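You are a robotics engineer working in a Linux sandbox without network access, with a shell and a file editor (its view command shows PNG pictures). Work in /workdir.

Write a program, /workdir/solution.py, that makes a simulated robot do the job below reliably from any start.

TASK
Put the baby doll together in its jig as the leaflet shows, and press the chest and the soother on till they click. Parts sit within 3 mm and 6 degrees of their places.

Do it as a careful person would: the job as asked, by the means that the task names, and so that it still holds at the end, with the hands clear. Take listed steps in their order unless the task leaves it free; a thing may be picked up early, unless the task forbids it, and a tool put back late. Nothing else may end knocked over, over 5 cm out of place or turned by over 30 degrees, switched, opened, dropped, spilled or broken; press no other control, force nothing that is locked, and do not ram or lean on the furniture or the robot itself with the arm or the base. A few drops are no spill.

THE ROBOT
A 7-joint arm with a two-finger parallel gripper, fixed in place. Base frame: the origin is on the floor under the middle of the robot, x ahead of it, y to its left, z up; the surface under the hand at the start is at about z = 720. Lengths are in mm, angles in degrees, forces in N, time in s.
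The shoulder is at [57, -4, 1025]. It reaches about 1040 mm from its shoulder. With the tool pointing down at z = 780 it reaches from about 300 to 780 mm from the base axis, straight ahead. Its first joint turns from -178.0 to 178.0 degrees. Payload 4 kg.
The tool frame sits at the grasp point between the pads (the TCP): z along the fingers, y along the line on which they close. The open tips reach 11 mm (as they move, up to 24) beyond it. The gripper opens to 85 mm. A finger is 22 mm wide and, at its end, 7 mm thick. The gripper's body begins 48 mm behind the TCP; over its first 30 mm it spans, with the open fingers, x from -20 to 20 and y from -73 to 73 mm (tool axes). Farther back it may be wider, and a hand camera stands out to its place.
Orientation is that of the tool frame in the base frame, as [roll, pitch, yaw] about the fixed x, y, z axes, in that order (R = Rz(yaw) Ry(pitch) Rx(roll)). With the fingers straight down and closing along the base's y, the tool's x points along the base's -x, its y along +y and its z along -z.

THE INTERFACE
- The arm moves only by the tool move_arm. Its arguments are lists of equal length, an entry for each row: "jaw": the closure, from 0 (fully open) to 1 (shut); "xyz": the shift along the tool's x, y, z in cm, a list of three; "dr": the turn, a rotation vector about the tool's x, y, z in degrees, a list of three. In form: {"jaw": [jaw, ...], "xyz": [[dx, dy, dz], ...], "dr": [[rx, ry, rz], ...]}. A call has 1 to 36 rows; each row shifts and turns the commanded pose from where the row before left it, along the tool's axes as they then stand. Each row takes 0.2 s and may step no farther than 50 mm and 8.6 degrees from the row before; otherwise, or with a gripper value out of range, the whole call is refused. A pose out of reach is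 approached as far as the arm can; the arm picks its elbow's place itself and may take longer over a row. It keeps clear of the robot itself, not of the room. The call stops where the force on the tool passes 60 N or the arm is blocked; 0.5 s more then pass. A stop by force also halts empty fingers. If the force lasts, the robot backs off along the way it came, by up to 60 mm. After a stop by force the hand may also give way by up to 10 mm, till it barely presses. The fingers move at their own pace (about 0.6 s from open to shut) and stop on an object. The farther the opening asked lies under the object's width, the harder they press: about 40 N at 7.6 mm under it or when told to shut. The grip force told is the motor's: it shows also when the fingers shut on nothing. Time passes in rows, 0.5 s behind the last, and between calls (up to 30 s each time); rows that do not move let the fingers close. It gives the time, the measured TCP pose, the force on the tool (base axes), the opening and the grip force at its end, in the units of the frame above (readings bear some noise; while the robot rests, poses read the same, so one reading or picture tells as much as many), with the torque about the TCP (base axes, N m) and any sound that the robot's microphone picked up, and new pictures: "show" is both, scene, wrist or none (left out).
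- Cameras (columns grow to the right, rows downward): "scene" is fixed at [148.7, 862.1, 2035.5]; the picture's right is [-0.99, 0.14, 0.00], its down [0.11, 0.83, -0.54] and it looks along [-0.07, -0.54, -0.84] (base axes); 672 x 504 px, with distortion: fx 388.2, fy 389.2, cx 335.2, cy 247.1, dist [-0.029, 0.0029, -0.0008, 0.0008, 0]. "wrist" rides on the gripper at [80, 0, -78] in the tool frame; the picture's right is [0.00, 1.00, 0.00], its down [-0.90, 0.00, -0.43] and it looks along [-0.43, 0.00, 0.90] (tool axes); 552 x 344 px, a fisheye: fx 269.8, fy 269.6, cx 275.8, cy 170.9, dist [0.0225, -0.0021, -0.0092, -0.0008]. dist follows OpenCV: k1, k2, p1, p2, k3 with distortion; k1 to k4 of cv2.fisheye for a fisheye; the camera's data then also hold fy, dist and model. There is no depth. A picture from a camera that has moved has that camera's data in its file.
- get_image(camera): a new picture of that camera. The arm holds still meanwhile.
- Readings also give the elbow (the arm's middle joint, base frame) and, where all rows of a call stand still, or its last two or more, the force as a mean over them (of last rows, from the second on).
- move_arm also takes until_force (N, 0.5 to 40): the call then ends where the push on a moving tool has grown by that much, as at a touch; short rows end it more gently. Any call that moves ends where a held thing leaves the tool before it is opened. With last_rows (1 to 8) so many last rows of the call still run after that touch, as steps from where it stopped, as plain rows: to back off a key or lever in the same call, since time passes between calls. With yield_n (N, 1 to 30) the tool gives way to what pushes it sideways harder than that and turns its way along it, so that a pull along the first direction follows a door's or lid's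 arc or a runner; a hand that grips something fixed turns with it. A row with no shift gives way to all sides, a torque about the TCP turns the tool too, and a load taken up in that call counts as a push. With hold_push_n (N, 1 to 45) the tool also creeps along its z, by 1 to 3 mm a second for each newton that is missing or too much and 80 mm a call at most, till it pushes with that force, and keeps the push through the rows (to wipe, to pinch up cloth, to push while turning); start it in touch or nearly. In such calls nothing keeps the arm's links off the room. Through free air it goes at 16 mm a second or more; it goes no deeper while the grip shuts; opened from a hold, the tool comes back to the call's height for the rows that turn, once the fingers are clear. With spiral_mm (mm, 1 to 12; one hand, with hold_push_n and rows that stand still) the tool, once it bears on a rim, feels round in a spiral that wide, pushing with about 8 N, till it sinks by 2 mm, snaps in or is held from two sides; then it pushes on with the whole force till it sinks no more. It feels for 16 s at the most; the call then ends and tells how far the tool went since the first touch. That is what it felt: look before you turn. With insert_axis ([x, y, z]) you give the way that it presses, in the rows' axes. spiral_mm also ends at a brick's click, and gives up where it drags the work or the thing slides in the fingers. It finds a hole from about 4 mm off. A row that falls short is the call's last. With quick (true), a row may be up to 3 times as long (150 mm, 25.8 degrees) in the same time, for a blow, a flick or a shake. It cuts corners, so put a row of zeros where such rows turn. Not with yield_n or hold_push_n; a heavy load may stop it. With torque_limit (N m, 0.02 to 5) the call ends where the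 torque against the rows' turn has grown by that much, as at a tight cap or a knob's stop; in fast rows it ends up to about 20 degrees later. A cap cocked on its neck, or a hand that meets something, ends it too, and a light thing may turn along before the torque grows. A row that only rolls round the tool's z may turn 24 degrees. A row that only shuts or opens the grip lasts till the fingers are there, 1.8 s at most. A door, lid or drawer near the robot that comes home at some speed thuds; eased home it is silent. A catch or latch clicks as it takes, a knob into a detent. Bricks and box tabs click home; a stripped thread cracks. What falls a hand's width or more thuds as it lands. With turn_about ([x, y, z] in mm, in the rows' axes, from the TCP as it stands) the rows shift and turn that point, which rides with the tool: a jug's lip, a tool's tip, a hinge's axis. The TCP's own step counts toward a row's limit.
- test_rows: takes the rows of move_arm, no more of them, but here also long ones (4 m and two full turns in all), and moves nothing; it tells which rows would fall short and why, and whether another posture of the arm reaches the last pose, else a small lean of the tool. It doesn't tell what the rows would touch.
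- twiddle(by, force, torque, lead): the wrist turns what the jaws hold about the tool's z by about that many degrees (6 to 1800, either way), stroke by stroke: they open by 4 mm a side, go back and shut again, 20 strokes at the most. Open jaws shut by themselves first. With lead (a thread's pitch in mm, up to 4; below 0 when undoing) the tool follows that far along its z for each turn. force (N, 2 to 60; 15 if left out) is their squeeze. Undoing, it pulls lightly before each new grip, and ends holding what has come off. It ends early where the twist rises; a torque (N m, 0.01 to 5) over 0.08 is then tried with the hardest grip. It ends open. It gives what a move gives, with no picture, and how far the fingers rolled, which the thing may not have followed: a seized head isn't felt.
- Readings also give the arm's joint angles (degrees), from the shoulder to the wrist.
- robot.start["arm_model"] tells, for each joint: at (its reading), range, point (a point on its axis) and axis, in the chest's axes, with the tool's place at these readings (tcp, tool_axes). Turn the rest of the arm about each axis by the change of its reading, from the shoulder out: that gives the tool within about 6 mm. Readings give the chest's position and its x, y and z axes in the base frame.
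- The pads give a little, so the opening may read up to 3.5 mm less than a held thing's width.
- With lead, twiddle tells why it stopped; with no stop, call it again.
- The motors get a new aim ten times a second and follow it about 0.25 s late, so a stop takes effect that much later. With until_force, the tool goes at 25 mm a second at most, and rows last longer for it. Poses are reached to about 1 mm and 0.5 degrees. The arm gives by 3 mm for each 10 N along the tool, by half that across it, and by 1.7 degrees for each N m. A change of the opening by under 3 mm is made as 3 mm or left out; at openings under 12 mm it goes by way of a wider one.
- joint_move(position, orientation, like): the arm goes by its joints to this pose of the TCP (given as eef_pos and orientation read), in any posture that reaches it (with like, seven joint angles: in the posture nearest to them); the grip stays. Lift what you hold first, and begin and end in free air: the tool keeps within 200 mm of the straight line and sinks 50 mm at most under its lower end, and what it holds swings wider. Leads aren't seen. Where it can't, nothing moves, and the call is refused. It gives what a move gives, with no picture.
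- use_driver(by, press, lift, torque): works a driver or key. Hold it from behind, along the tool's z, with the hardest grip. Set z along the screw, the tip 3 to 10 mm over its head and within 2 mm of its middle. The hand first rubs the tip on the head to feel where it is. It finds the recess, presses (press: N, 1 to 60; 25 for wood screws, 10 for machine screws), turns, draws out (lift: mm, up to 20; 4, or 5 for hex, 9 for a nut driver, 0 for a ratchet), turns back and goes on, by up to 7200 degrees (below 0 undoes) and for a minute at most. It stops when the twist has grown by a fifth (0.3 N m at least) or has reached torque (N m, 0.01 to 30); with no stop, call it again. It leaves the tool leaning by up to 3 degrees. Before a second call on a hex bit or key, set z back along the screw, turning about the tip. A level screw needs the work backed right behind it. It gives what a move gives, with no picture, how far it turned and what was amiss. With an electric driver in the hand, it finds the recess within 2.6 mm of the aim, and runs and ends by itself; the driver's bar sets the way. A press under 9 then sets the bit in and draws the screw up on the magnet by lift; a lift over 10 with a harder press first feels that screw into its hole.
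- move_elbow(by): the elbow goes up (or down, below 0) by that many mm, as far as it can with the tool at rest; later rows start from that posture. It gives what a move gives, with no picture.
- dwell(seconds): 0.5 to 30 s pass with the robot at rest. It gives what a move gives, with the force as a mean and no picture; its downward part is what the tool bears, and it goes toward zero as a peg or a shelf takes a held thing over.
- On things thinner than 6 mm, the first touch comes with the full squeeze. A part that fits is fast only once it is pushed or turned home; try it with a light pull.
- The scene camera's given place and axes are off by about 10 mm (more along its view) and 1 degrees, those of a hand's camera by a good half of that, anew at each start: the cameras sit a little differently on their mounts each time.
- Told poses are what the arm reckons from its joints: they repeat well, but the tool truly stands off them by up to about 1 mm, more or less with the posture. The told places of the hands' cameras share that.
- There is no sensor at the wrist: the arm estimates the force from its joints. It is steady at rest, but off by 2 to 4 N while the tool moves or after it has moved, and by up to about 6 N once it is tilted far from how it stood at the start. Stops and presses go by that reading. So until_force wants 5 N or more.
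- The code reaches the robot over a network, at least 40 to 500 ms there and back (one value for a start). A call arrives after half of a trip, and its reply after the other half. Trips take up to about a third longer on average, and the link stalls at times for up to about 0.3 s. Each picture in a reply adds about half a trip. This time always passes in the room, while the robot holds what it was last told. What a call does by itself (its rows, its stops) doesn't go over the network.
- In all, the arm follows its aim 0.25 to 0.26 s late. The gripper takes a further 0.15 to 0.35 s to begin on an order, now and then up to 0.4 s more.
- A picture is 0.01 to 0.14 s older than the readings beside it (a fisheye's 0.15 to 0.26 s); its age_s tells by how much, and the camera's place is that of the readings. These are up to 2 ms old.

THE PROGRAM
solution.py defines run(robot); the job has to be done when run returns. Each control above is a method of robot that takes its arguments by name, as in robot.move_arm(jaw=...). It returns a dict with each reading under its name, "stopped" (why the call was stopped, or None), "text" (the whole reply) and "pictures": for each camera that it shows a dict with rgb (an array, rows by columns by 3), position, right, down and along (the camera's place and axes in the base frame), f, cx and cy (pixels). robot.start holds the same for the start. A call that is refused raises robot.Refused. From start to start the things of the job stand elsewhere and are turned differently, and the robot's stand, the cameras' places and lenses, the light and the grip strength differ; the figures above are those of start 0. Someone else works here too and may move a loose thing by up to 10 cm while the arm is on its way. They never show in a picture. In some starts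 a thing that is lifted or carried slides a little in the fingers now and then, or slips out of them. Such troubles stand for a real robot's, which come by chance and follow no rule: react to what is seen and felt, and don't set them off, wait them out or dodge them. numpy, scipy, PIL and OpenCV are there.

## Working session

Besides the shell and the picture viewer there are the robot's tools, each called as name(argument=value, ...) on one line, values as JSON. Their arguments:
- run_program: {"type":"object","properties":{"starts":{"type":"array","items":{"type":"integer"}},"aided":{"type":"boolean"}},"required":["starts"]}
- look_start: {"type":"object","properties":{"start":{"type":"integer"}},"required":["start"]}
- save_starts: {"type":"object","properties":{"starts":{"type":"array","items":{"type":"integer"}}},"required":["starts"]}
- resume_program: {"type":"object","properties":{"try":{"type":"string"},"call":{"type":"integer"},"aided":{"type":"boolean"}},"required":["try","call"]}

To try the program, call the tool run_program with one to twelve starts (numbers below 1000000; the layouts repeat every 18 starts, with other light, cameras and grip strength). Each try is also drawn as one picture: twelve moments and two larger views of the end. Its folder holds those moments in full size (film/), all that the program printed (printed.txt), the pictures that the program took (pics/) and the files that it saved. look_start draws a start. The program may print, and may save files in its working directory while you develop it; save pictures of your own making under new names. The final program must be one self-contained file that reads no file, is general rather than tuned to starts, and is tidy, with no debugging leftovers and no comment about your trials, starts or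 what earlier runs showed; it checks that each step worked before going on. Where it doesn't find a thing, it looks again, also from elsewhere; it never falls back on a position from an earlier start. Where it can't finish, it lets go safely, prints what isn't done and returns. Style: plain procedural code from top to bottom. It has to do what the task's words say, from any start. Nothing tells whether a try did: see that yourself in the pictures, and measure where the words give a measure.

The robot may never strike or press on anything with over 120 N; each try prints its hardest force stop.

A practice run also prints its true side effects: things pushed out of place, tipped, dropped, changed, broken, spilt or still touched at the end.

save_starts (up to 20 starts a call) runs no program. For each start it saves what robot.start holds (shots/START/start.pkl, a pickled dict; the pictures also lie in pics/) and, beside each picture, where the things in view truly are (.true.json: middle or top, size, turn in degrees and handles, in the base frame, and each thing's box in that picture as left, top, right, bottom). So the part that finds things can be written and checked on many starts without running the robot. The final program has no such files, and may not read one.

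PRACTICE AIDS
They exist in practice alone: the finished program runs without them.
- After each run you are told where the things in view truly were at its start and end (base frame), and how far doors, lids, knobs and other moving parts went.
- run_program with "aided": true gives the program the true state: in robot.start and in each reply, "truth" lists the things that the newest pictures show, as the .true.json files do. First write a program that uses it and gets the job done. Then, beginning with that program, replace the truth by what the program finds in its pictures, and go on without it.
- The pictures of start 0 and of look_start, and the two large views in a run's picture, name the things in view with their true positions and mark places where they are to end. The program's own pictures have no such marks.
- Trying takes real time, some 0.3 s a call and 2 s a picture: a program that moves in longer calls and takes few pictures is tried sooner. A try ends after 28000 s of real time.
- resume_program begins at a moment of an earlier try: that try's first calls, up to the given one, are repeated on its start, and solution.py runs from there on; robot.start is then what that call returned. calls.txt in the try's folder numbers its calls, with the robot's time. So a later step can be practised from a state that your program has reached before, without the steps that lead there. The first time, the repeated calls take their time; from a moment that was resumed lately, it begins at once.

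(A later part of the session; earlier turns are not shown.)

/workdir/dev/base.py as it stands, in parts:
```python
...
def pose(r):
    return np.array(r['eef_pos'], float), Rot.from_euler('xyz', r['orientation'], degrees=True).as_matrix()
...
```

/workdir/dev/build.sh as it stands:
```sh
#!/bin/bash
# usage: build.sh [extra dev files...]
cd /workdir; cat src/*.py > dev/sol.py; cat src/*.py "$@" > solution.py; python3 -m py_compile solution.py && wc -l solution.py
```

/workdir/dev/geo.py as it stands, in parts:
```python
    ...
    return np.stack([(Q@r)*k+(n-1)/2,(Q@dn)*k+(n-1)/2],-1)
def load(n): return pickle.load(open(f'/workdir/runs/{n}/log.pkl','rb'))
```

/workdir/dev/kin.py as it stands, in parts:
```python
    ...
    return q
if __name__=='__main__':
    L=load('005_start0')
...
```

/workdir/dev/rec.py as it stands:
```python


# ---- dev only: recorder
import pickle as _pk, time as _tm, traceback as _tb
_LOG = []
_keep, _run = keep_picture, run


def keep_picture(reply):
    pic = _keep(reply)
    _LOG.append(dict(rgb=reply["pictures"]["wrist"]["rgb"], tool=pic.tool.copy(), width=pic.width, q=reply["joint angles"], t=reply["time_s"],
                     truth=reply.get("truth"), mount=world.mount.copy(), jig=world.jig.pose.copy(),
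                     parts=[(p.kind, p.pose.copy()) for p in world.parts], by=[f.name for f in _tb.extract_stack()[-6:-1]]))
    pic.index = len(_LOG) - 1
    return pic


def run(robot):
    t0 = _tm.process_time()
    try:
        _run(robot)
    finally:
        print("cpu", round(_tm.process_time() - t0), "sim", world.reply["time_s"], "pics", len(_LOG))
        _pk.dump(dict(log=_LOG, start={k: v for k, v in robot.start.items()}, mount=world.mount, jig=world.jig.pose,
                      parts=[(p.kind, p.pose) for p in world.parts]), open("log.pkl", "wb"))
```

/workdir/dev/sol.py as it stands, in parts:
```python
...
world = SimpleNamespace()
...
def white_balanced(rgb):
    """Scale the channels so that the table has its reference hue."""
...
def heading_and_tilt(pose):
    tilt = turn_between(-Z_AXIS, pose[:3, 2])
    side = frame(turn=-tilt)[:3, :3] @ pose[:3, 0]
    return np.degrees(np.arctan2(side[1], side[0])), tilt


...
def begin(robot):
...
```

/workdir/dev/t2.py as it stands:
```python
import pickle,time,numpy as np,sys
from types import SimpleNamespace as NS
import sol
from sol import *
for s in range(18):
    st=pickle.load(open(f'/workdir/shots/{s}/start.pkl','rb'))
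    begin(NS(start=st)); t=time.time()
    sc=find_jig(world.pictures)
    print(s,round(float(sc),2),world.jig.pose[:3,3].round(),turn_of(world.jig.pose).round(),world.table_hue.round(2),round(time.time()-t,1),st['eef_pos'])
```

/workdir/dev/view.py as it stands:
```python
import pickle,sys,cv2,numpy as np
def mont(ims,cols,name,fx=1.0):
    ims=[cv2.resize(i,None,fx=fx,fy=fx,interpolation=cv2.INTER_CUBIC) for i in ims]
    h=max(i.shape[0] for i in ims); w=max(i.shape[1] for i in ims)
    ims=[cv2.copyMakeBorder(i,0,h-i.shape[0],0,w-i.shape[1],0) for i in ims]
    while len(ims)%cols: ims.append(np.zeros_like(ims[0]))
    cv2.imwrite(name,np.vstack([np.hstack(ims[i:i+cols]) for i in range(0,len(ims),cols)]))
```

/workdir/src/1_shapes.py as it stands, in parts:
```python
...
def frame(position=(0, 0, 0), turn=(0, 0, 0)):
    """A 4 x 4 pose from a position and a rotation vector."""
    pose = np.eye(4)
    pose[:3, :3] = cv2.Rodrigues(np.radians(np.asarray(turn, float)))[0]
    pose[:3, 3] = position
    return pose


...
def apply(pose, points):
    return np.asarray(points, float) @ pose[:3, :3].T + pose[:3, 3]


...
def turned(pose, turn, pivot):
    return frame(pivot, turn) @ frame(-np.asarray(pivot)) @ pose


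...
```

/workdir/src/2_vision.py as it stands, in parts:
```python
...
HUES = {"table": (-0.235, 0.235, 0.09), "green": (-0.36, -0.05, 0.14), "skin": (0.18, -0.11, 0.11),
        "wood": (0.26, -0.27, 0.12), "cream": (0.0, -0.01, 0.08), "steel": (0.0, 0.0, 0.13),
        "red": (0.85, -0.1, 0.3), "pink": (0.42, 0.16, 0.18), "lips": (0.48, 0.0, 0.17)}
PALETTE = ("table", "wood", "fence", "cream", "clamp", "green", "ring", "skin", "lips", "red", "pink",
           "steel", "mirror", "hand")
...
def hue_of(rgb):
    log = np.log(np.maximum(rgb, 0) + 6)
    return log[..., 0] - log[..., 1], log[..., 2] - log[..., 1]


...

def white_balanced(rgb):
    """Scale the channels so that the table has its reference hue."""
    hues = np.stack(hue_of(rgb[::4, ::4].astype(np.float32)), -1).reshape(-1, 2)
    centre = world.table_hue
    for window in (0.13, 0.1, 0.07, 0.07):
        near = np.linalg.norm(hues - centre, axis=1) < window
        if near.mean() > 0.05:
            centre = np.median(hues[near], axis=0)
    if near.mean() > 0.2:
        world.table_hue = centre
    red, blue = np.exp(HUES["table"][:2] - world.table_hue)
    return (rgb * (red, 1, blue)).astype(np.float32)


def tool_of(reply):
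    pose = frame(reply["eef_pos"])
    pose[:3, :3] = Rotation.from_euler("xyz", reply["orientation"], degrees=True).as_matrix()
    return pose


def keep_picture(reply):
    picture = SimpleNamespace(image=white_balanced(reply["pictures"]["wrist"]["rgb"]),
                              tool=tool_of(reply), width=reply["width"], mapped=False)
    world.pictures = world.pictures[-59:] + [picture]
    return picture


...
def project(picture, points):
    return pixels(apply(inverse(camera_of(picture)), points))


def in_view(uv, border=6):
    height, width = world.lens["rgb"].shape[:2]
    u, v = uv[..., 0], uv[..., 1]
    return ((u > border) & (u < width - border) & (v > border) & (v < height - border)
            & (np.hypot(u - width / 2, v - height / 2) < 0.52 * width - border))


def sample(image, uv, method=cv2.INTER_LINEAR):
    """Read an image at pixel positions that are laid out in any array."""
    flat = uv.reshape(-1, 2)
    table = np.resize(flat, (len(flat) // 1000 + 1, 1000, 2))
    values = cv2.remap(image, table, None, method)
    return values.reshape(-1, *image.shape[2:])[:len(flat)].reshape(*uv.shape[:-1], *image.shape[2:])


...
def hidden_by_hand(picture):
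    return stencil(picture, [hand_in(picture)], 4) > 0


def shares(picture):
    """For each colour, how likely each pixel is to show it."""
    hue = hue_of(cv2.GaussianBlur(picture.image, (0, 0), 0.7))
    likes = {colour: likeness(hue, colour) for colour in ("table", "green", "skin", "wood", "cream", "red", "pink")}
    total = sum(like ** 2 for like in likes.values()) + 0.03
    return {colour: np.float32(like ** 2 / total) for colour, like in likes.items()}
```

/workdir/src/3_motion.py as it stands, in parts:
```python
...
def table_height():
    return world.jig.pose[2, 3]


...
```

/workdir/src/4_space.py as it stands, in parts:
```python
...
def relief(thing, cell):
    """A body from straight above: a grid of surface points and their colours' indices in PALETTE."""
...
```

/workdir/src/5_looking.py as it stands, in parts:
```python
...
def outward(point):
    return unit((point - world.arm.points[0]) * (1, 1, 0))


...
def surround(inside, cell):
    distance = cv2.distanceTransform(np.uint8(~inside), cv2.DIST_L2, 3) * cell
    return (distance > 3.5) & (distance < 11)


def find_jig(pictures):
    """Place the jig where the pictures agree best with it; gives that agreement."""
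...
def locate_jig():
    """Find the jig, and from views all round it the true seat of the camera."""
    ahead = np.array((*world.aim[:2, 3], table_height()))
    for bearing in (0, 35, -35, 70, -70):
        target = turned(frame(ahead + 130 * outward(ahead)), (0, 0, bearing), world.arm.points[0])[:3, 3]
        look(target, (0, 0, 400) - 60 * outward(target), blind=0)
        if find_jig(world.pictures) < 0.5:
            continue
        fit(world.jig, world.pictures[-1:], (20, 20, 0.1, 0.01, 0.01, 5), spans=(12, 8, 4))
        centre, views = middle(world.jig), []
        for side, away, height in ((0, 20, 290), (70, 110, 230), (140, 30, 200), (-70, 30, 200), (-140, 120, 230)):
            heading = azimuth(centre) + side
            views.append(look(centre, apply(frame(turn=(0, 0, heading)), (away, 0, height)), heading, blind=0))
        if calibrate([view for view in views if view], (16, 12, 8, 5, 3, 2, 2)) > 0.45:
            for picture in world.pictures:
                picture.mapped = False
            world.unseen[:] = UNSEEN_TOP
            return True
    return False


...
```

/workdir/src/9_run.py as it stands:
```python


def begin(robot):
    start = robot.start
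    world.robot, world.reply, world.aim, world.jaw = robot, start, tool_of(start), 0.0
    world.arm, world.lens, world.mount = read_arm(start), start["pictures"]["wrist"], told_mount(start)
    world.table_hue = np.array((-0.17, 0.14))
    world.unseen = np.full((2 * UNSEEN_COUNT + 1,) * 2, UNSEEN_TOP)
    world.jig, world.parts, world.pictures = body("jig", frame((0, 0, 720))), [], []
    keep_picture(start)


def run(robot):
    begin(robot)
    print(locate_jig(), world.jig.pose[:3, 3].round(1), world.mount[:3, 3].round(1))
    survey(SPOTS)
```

View /workdir/runs/007_start9/film.png

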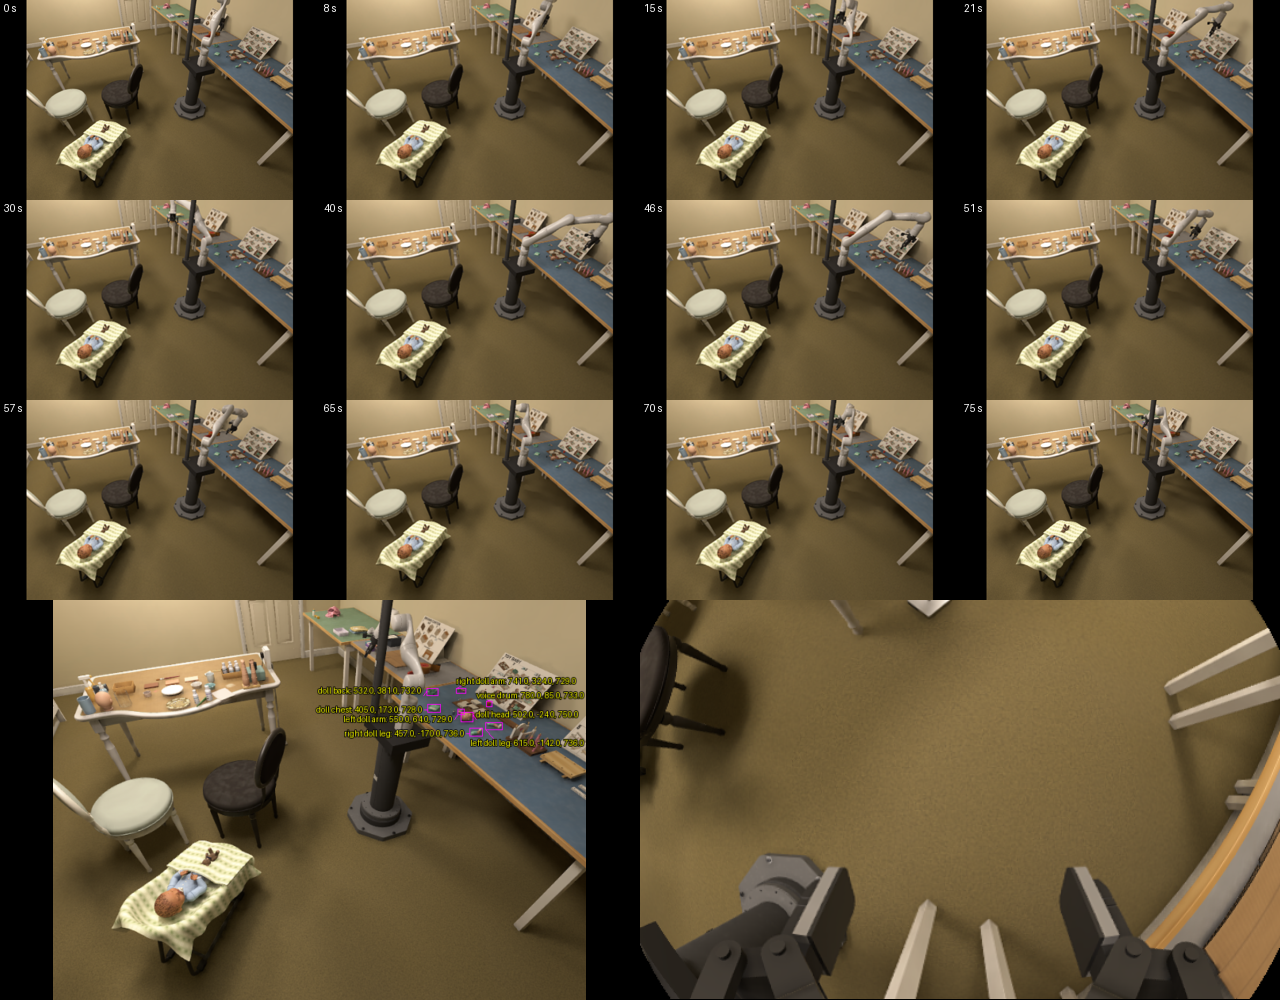

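```bash
cd /workdir
cd dev && cat > lg.py <<'EOF'
import pickle,numpy as np,cv2,glob
from types import SimpleNamespace as NS
import sol
from sol import *
from view import mont
def load(n,upto=None):
    L=pickle.load(open(f'/workdir/runs/{n}/log.pkl','rb'))
    begin(NS(start=L['start'])); world.pictures=[]
    for d in L['log'][:upto]:
        world.pictures.append(NS(image=white_balanced(d['rgb']),tool=d['tool'],width=d['width'],mapped=False,d=d))
    world.mount=L['mount']; world.jig.pose=L['jig']
    return L
def bgr(p): return np.clip(p.image,0,255).astype(np.uint8)[:,:,::-1].copy()
if __name__=='__main__':
    import sys
    L=load(sys.argv[1]); a,b=(int(sys.argv[2]),int(sys.argv[3])) if len(sys.argv)>2 else (0,12)
    ims=[]
    for i,p in list(enumerate(world.pictures))[a:b]:
        im=bgr(p); cv2.putText(im,str(i),(40,30),0,0.8,(0,255,255),2); ims.append(im)
        print(i,p.tool[:3,3].round(),np.round(heading_and_tilt(p.tool)[0]),heading_and_tilt(p.tool)[1].round(),np.round(p.d['q']).astype(int),p.d['t'])
    mont(ims,3,'/workdir/v.png',1.0)
EOF
python3 lg.py 007_start9
```

```text
0 [ 438.  302. 1006.] -180.0 [ 0.  0. -0.] [ 30  26 -13  80   6  74 137] 0.0
1 [ 548.  330. 1027.] 165.0 [ 3. 11. -0.] [ 26  50 -10  35  -1 104 131] 3.5
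2 [ 267.  559. 1026.] -150.0 [-6. 10.  0.] [ 62  54 -17  27   6 109 138] 10.9
3 [ 653.   -6. 1027.] 135.0 [ 8.  9. -0.] [ -5  52   0  30  -8 107 138] 20.6
4 [ -86.  575. 1027.] -120.0 [-10.   6.   0.] [ 92  54 -33  30  17 107 129] 30.4
5 [ 547. -345. 1027.] 105.0 [12.  3. -0.] [-32  54  34  27 -33 112 150] 42.0
6 [587. 196. 915.] 165.0 [ 6. 24. -0.] [ 18  60  13  39 -22 105 155] 50.3
7 [694. 326. 914.] 90.0 [25.  0. -0.] [ 24  58  22  44 -44  78  86] 55.9
8 [350. 325. 915.] 135.0 [18. 18. -0.] [ 39  29  12 100 -34  63 125] 60.4
9 [146. 553. 915.] -150.0 [-12.  22.   0.] [ 70  55  -5  48 -13  95 138] 66.1
10 [334. 637. 915.] 150.0 [12. 22. -0.] [ 56  64   3  29 -28  90  96] 71.2
11 [176. 744. 915.] 135.0 [18. 18. -0.] [ 73  62   5  33 -28  75  68] 75.0
```

View /workdir/v.png

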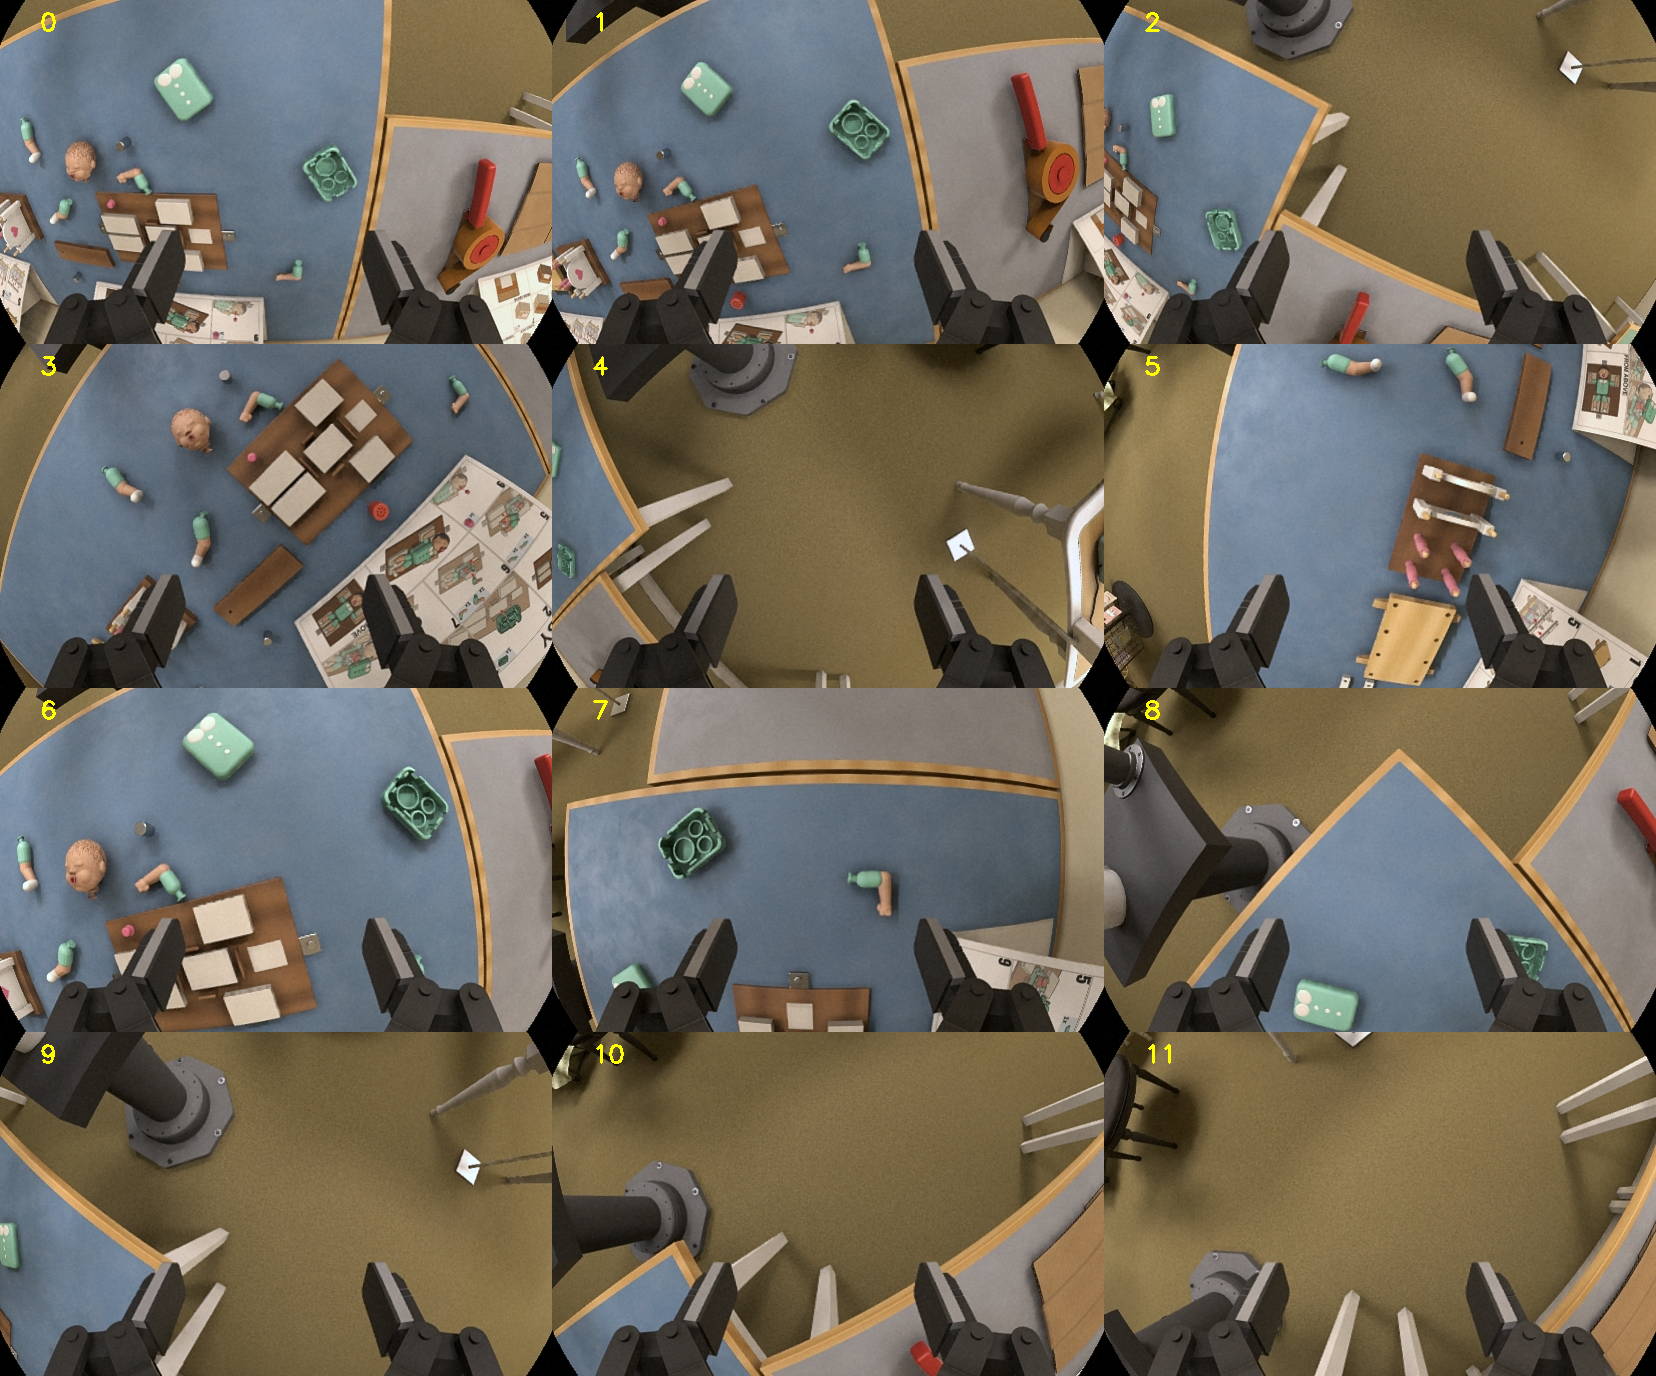

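```bash
cd /workdir/dev && cat > t3.py <<'EOF'
from lg import *
L=load('007_start9')
P=world.pictures
for sel in ([0],[1],[3],[0,1],[0,1,2,3]):
    print(sel,find_jig([P[i] for i in sel]),world.jig.pose[:3,3].round())
ims=[]
for i in (1,3):
    s=shares(P[i]); ims+= [np.uint8(np.dstack([s['table'],s['cream'],s['wood']])*255),np.uint8(np.dstack([s['pink'],s['green'],s['skin']])*255)]
mont(ims,2,'/workdir/v1.png')
EOF
python3 t3.py
```

```text
[0] 0.29907587 [437. 483. 720.]
[1] 0.29158407 [496. 520. 720.]
[3] 0.25037214 [ 791. -128.  720.]
[0, 1] 0.29446283 [492. 520. 720.]
[0, 1, 2, 3] 0.2985074 [421. 485. 720.]
```

```bash
cd /workdir/dev && cat > t4.py <<'EOF'
from lg import *
import json
def col(p,X):
    uv=project(p,np.array(X,float)); ok=in_view(uv)&(sample(np.uint8(hidden_by_hand(p)),uv,cv2.INTER_NEAREST)==0)
    if ok.sum()<3: return np.zeros(3)*np.nan
    return np.median(sample(np.float32(p.raw),uv)[ok],0)
def h(c): return np.round(hue_of(c),2), np.round(c[1])
for n in ('007_start0','007_start9','007_start17'):
    L=load(n)
    if n=='007_start9': world.jig.pose=frame((658,90,720),(0,0,-90))
    g,c=relief(world.jig,3.0)
    for i,p in enumerate(world.pictures[:8]):
        p.raw=p.d['rgb']
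        ring=g[surround(c>0,3.0)]; ring[:,2]=720
        e=lambda k: cv2.erode(np.uint8(c==PALETTE.index(k)),np.ones((5,5)))>0
        white_balanced(p.raw)
        print(n,i,'est',world.table_hue.round(2),'table',*h(col(p,ring)),'wood',*h(col(p,g[e('wood')])),'cream',*h(col(p,g[e('cream')])))
EOF
python3 t4.py
```

```text
007_start0 0 est [-0.16  0.09] table [-0.11  0.06] 105.0 wood [ 0.31 -0.41] 91.0 cream [ 0.06 -0.14] 209.0
007_start0 1 est [-0.16  0.09] table [-0.12  0.06] 97.0 wood [ 0.31 -0.4 ] 85.0 cream [ 0.06 -0.14] 196.0
007_start0 2 est [-0.15  0.09] table [-0.15  0.08] 89.0 wood [ 0.3  -0.36] 81.0 cream [ 0.06 -0.14] 181.0
007_start0 3 est [-0.15  0.08] table [-0.14  0.08] 97.0 wood [ 0.3  -0.38] 86.0 cream [ 0.06 -0.15] 196.0
007_start0 4 est [-0.15  0.08] table [-0.12  0.06] 96.0 wood [ 0.3  -0.38] 87.0 cream [ 0.06 -0.14] 189.0
007_start0 5 est [-0.14  0.08] table [-0.13  0.07] 104.0 wood [ 0.29 -0.33] 92.0 cream [ 0.06 -0.15] 200.0
007_start0 6 est [-0.16  0.09] table [-0.12  0.05] 92.0 wood [ 0.31 -0.41] 80.0 cream [ 0.06 -0.15] 183.0
007_start0 7 est [-0.15  0.09] table [-0.14  0.09] 97.0 wood [ 0.32 -0.41] 95.0 cream [nan nan] nan
007_start9 0 est [-0.17  0.14] table [ 0.01 -0.01] 98.0 wood [ 0.4  -0.49] 83.0 cream [ 0.16 -0.2 ] 185.0
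007_start9 1 est [-0.17  0.14] table [ 0.06 -0.  ] 88.0 wood [ 0.42 -0.48] 75.0 cream [ 0.15 -0.21] 178.0
007_start9 2 est [-0.17  0.14] table [ 0.1  -0.03] 89.0 wood [ 0.37 -0.45] 80.0 cream [ 0.15 -0.22] 170.0
007_start9 3 est [-0.17  0.14] table [-0.01 -0.02] 82.0 wood [ 0.41 -0.46] 73.0 cream [ 0.15 -0.21] 170.0
007_start9 4 est [-0.17  0.14] table [nan nan] nan wood [nan nan] nan cream [nan nan] nan
007_start9 5 est [-0.17  0.14] table [-0.06  0.03] 94.0 wood [nan nan] nan cream [nan nan] nan
007_start9 6 est [-0.17  0.14] table [ 0.02 -0.01] 100.0 wood [ 0.41 -0.47] 82.0 cream [ 0.15 -0.2 ] 199.0
007_start9 7 est [-0.17  0.14] table [-0.02  0.02] 86.0 wood [ 0.4  -0.45] 79.0 cream [ 0.15 -0.2 ] 176.0
007_start17 0 est [-0.1   0.06] table [-0.03  0.03] 101.0 wood [ 0.38 -0.45] 86.0 cream [ 0.12 -0.18] 194.0
007_start17 1 est [-0.09  0.06] table [-0.07  0.05] 98.0 wood [ 0.39 -0.44] 85.0 cream [ 0.11 -0.17] 207.0
007_start17 2 est [-0.08  0.05] table [-0.08  0.05] 100.0 wood [ 0.37 -0.41] 85.0 cream [ 0.13 -0.18] 184.0
007_start17 3 est [-0.08  0.05] table [-0.07  0.04] 95.0 wood [ 0.37 -0.42] 79.0 cream [ 0.13 -0.19] 170.0
007_start17 4 est [-0.08  0.05] table [-0.08  0.04] 92.0 wood [ 0.38 -0.44] 76.0 cream [ 0.12 -0.19] 170.0
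007_start17 5 est [-0.08  0.05] table [-0.07  0.03] 110.0 wood [ 0.34 -0.39] 98.0 cream [ 0.12 -0.17] 213.0
007_start17 6 est [-0.08  0.05] table [-0.05  0.03] 93.0 wood [ 0.38 -0.44] 79.0 cream [ 0.12 -0.17] 182.0
007_start17 7 est [-0.08  0.05] table [-0.06  0.06] 92.0 wood [ 0.38 -0.38] 90.0 cream [nan nan] nan
```

```bash
cd /workdir && python3 - <<'EOF'
p='/workdir/src/2_vision.py'; s=open(p).read()
a=s.index('def white_balanced'); b=s.index('def tool_of')
s=s[:a]+'''def white_balance(rgb):
    """Gains for the channels that give the table, the bluest large surface, its reference hue."""
    hues = np.stack(hue_of(cv2.blur(rgb, (4, 4))[::4, ::4].astype(float)), -1).reshape(-1, 2)
    blueness = hues[:, 1] - hues[:, 0]
    centre = np.median(hues[blueness > np.percentile(blueness, 75)], axis=0)
    for _ in range(4):
        centre = np.median(hues[np.argsort(np.linalg.norm(hues - centre, axis=1))[:len(hues) // 4]], axis=0)
    red, blue = np.exp(HUES["table"][:2] - centre)
    return np.float32((red, 1, blue))


'''+s[b:]
s=s.replace('image=white_balanced(reply["pictures"]["wrist"]["rgb"])','image=reply["pictures"]["wrist"]["rgb"] * world.gains')
open(p,'w').write(s)
p='/workdir/src/9_run.py'; s=open(p).read()
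s=s.replace('world.table_hue = np.array((-0.17, 0.14))','world.gains = white_balance(world.lens["rgb"])')
open(p,'w').write(s)
p='/workdir/src/5_looking.py'; s=open(p).read()
s=s.replace('''    ahead = np.array((*world.aim[:2, 3], table_height()))
    for bearing in (0, 35, -35, 70, -70):
        target = turned(frame(ahead + 130 * outward(ahead)), (0, 0, bearing), world.arm.points[0])[:3, 3]
''','''    for bearing in (0, -30, 30, -60, 60):
        target = apply(frame(turn=(0, 0, bearing)), (640, 0, table_height()))
''')
open(p,'w').write(s)
EOF
sed -i "s/white_balanced(d\['rgb'\])/d['rgb']*world.gains/" dev/lg.py; sed -i 's/world.table_hue.round(2)/world.gains.round(2)/' dev/t2.py; dev/build.sh dev/rec.py; cd dev; python3 t2.py
```

```text
996 solution.py
0 0.75 [640.  44. 720.] [ -0.  -0. -90.] [0.93 1.   1.15] 2.7 [458.7, 32.4, 1050.8]
1 0.48 [660. -60. 720.] [ -0.  -0. -90.] [0.92 1.   1.2 ] 2.6 [439.4, 319.1, 1049.6]
2 0.62 [652. 192. 720.] [ -0.  -0. -90.] [0.96 1.   1.12] 2.4 [500.4, -212.1, 1003.7]
3 0.58 [652.  56. 720.] [ -0.  -0. -90.] [0.91 1.   1.13] 2.5 [477.5, 259.5, 998.0]
4 0.77 [648.  40. 720.] [ -0.  -0. -90.] [0.88 1.   1.2 ] 2.6 [543.0, -12.1, 996.1]
5 0.64 [672.  96. 720.] [ -0.  -0. -90.] [0.97 1.   1.11] 2.6 [455.4, 63.6, 1031.0]
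6 0.6 [660. 188. 720.] [ -0.  -0. -90.] [0.95 1.   1.11] 2.6 [433.7, 75.8, 1069.4]
7 0.7 [652.  36. 720.] [ -0.  -0. -90.] [0.94 1.   1.1 ] 2.4 [456.8, -56.0, 1068.7]
8 0.38 [536. 359. 720.] [ 0.  0. 10.] [0.97 1.   1.11] 2.4 [325.0, 324.9, 1022.8]
9 0.48 [652. 100. 720.] [ -0.  -0. -90.] [0.85 1.   1.22] 2.4 [437.7, 301.8, 1006.4]
10 0.34 [536. 469. 720.] [ 0.  0. -5.] [0.93 1.   1.12] 2.4 [352.5, 326.3, 998.3]
11 0.52 [652.  96. 720.] [ -0.  -0. -90.] [0.9  1.   1.15] 2.4 [445.8, -112.2, 1040.0]
12 0.7 [656. 140. 720.] [ -0.  -0. -90.] [0.92 1.   1.16] 2.4 [451.9, 85.0, 1044.5]
13 0.72 [656. -52. 720.] [ -0.  -0. -90.] [0.95 1.   1.04] 2.4 [543.6, -8.8, 975.9]
14 0.54 [700. 184. 720.] [ -0.  -0. -90.] [0.91 1.   1.15] 2.4 [525.6, -139.6, 967.7]
15 0.64 [656.  40. 720.] [ -0.  -0. -90.] [0.9  1.   1.16] 2.4 [469.3, 210.6, 1048.2]
16 0.71 [656. 148. 720.] [ -0.  -0. -90.] [0.88 1.   1.14] 2.4 [454.3, 71.3, 1048.8]
17 0.72 [ 594. -318.  720.] [  -0.   -0. -135.] [0.88 1.   1.18] 2.4 [543.6, -2.2, 983.5]
```

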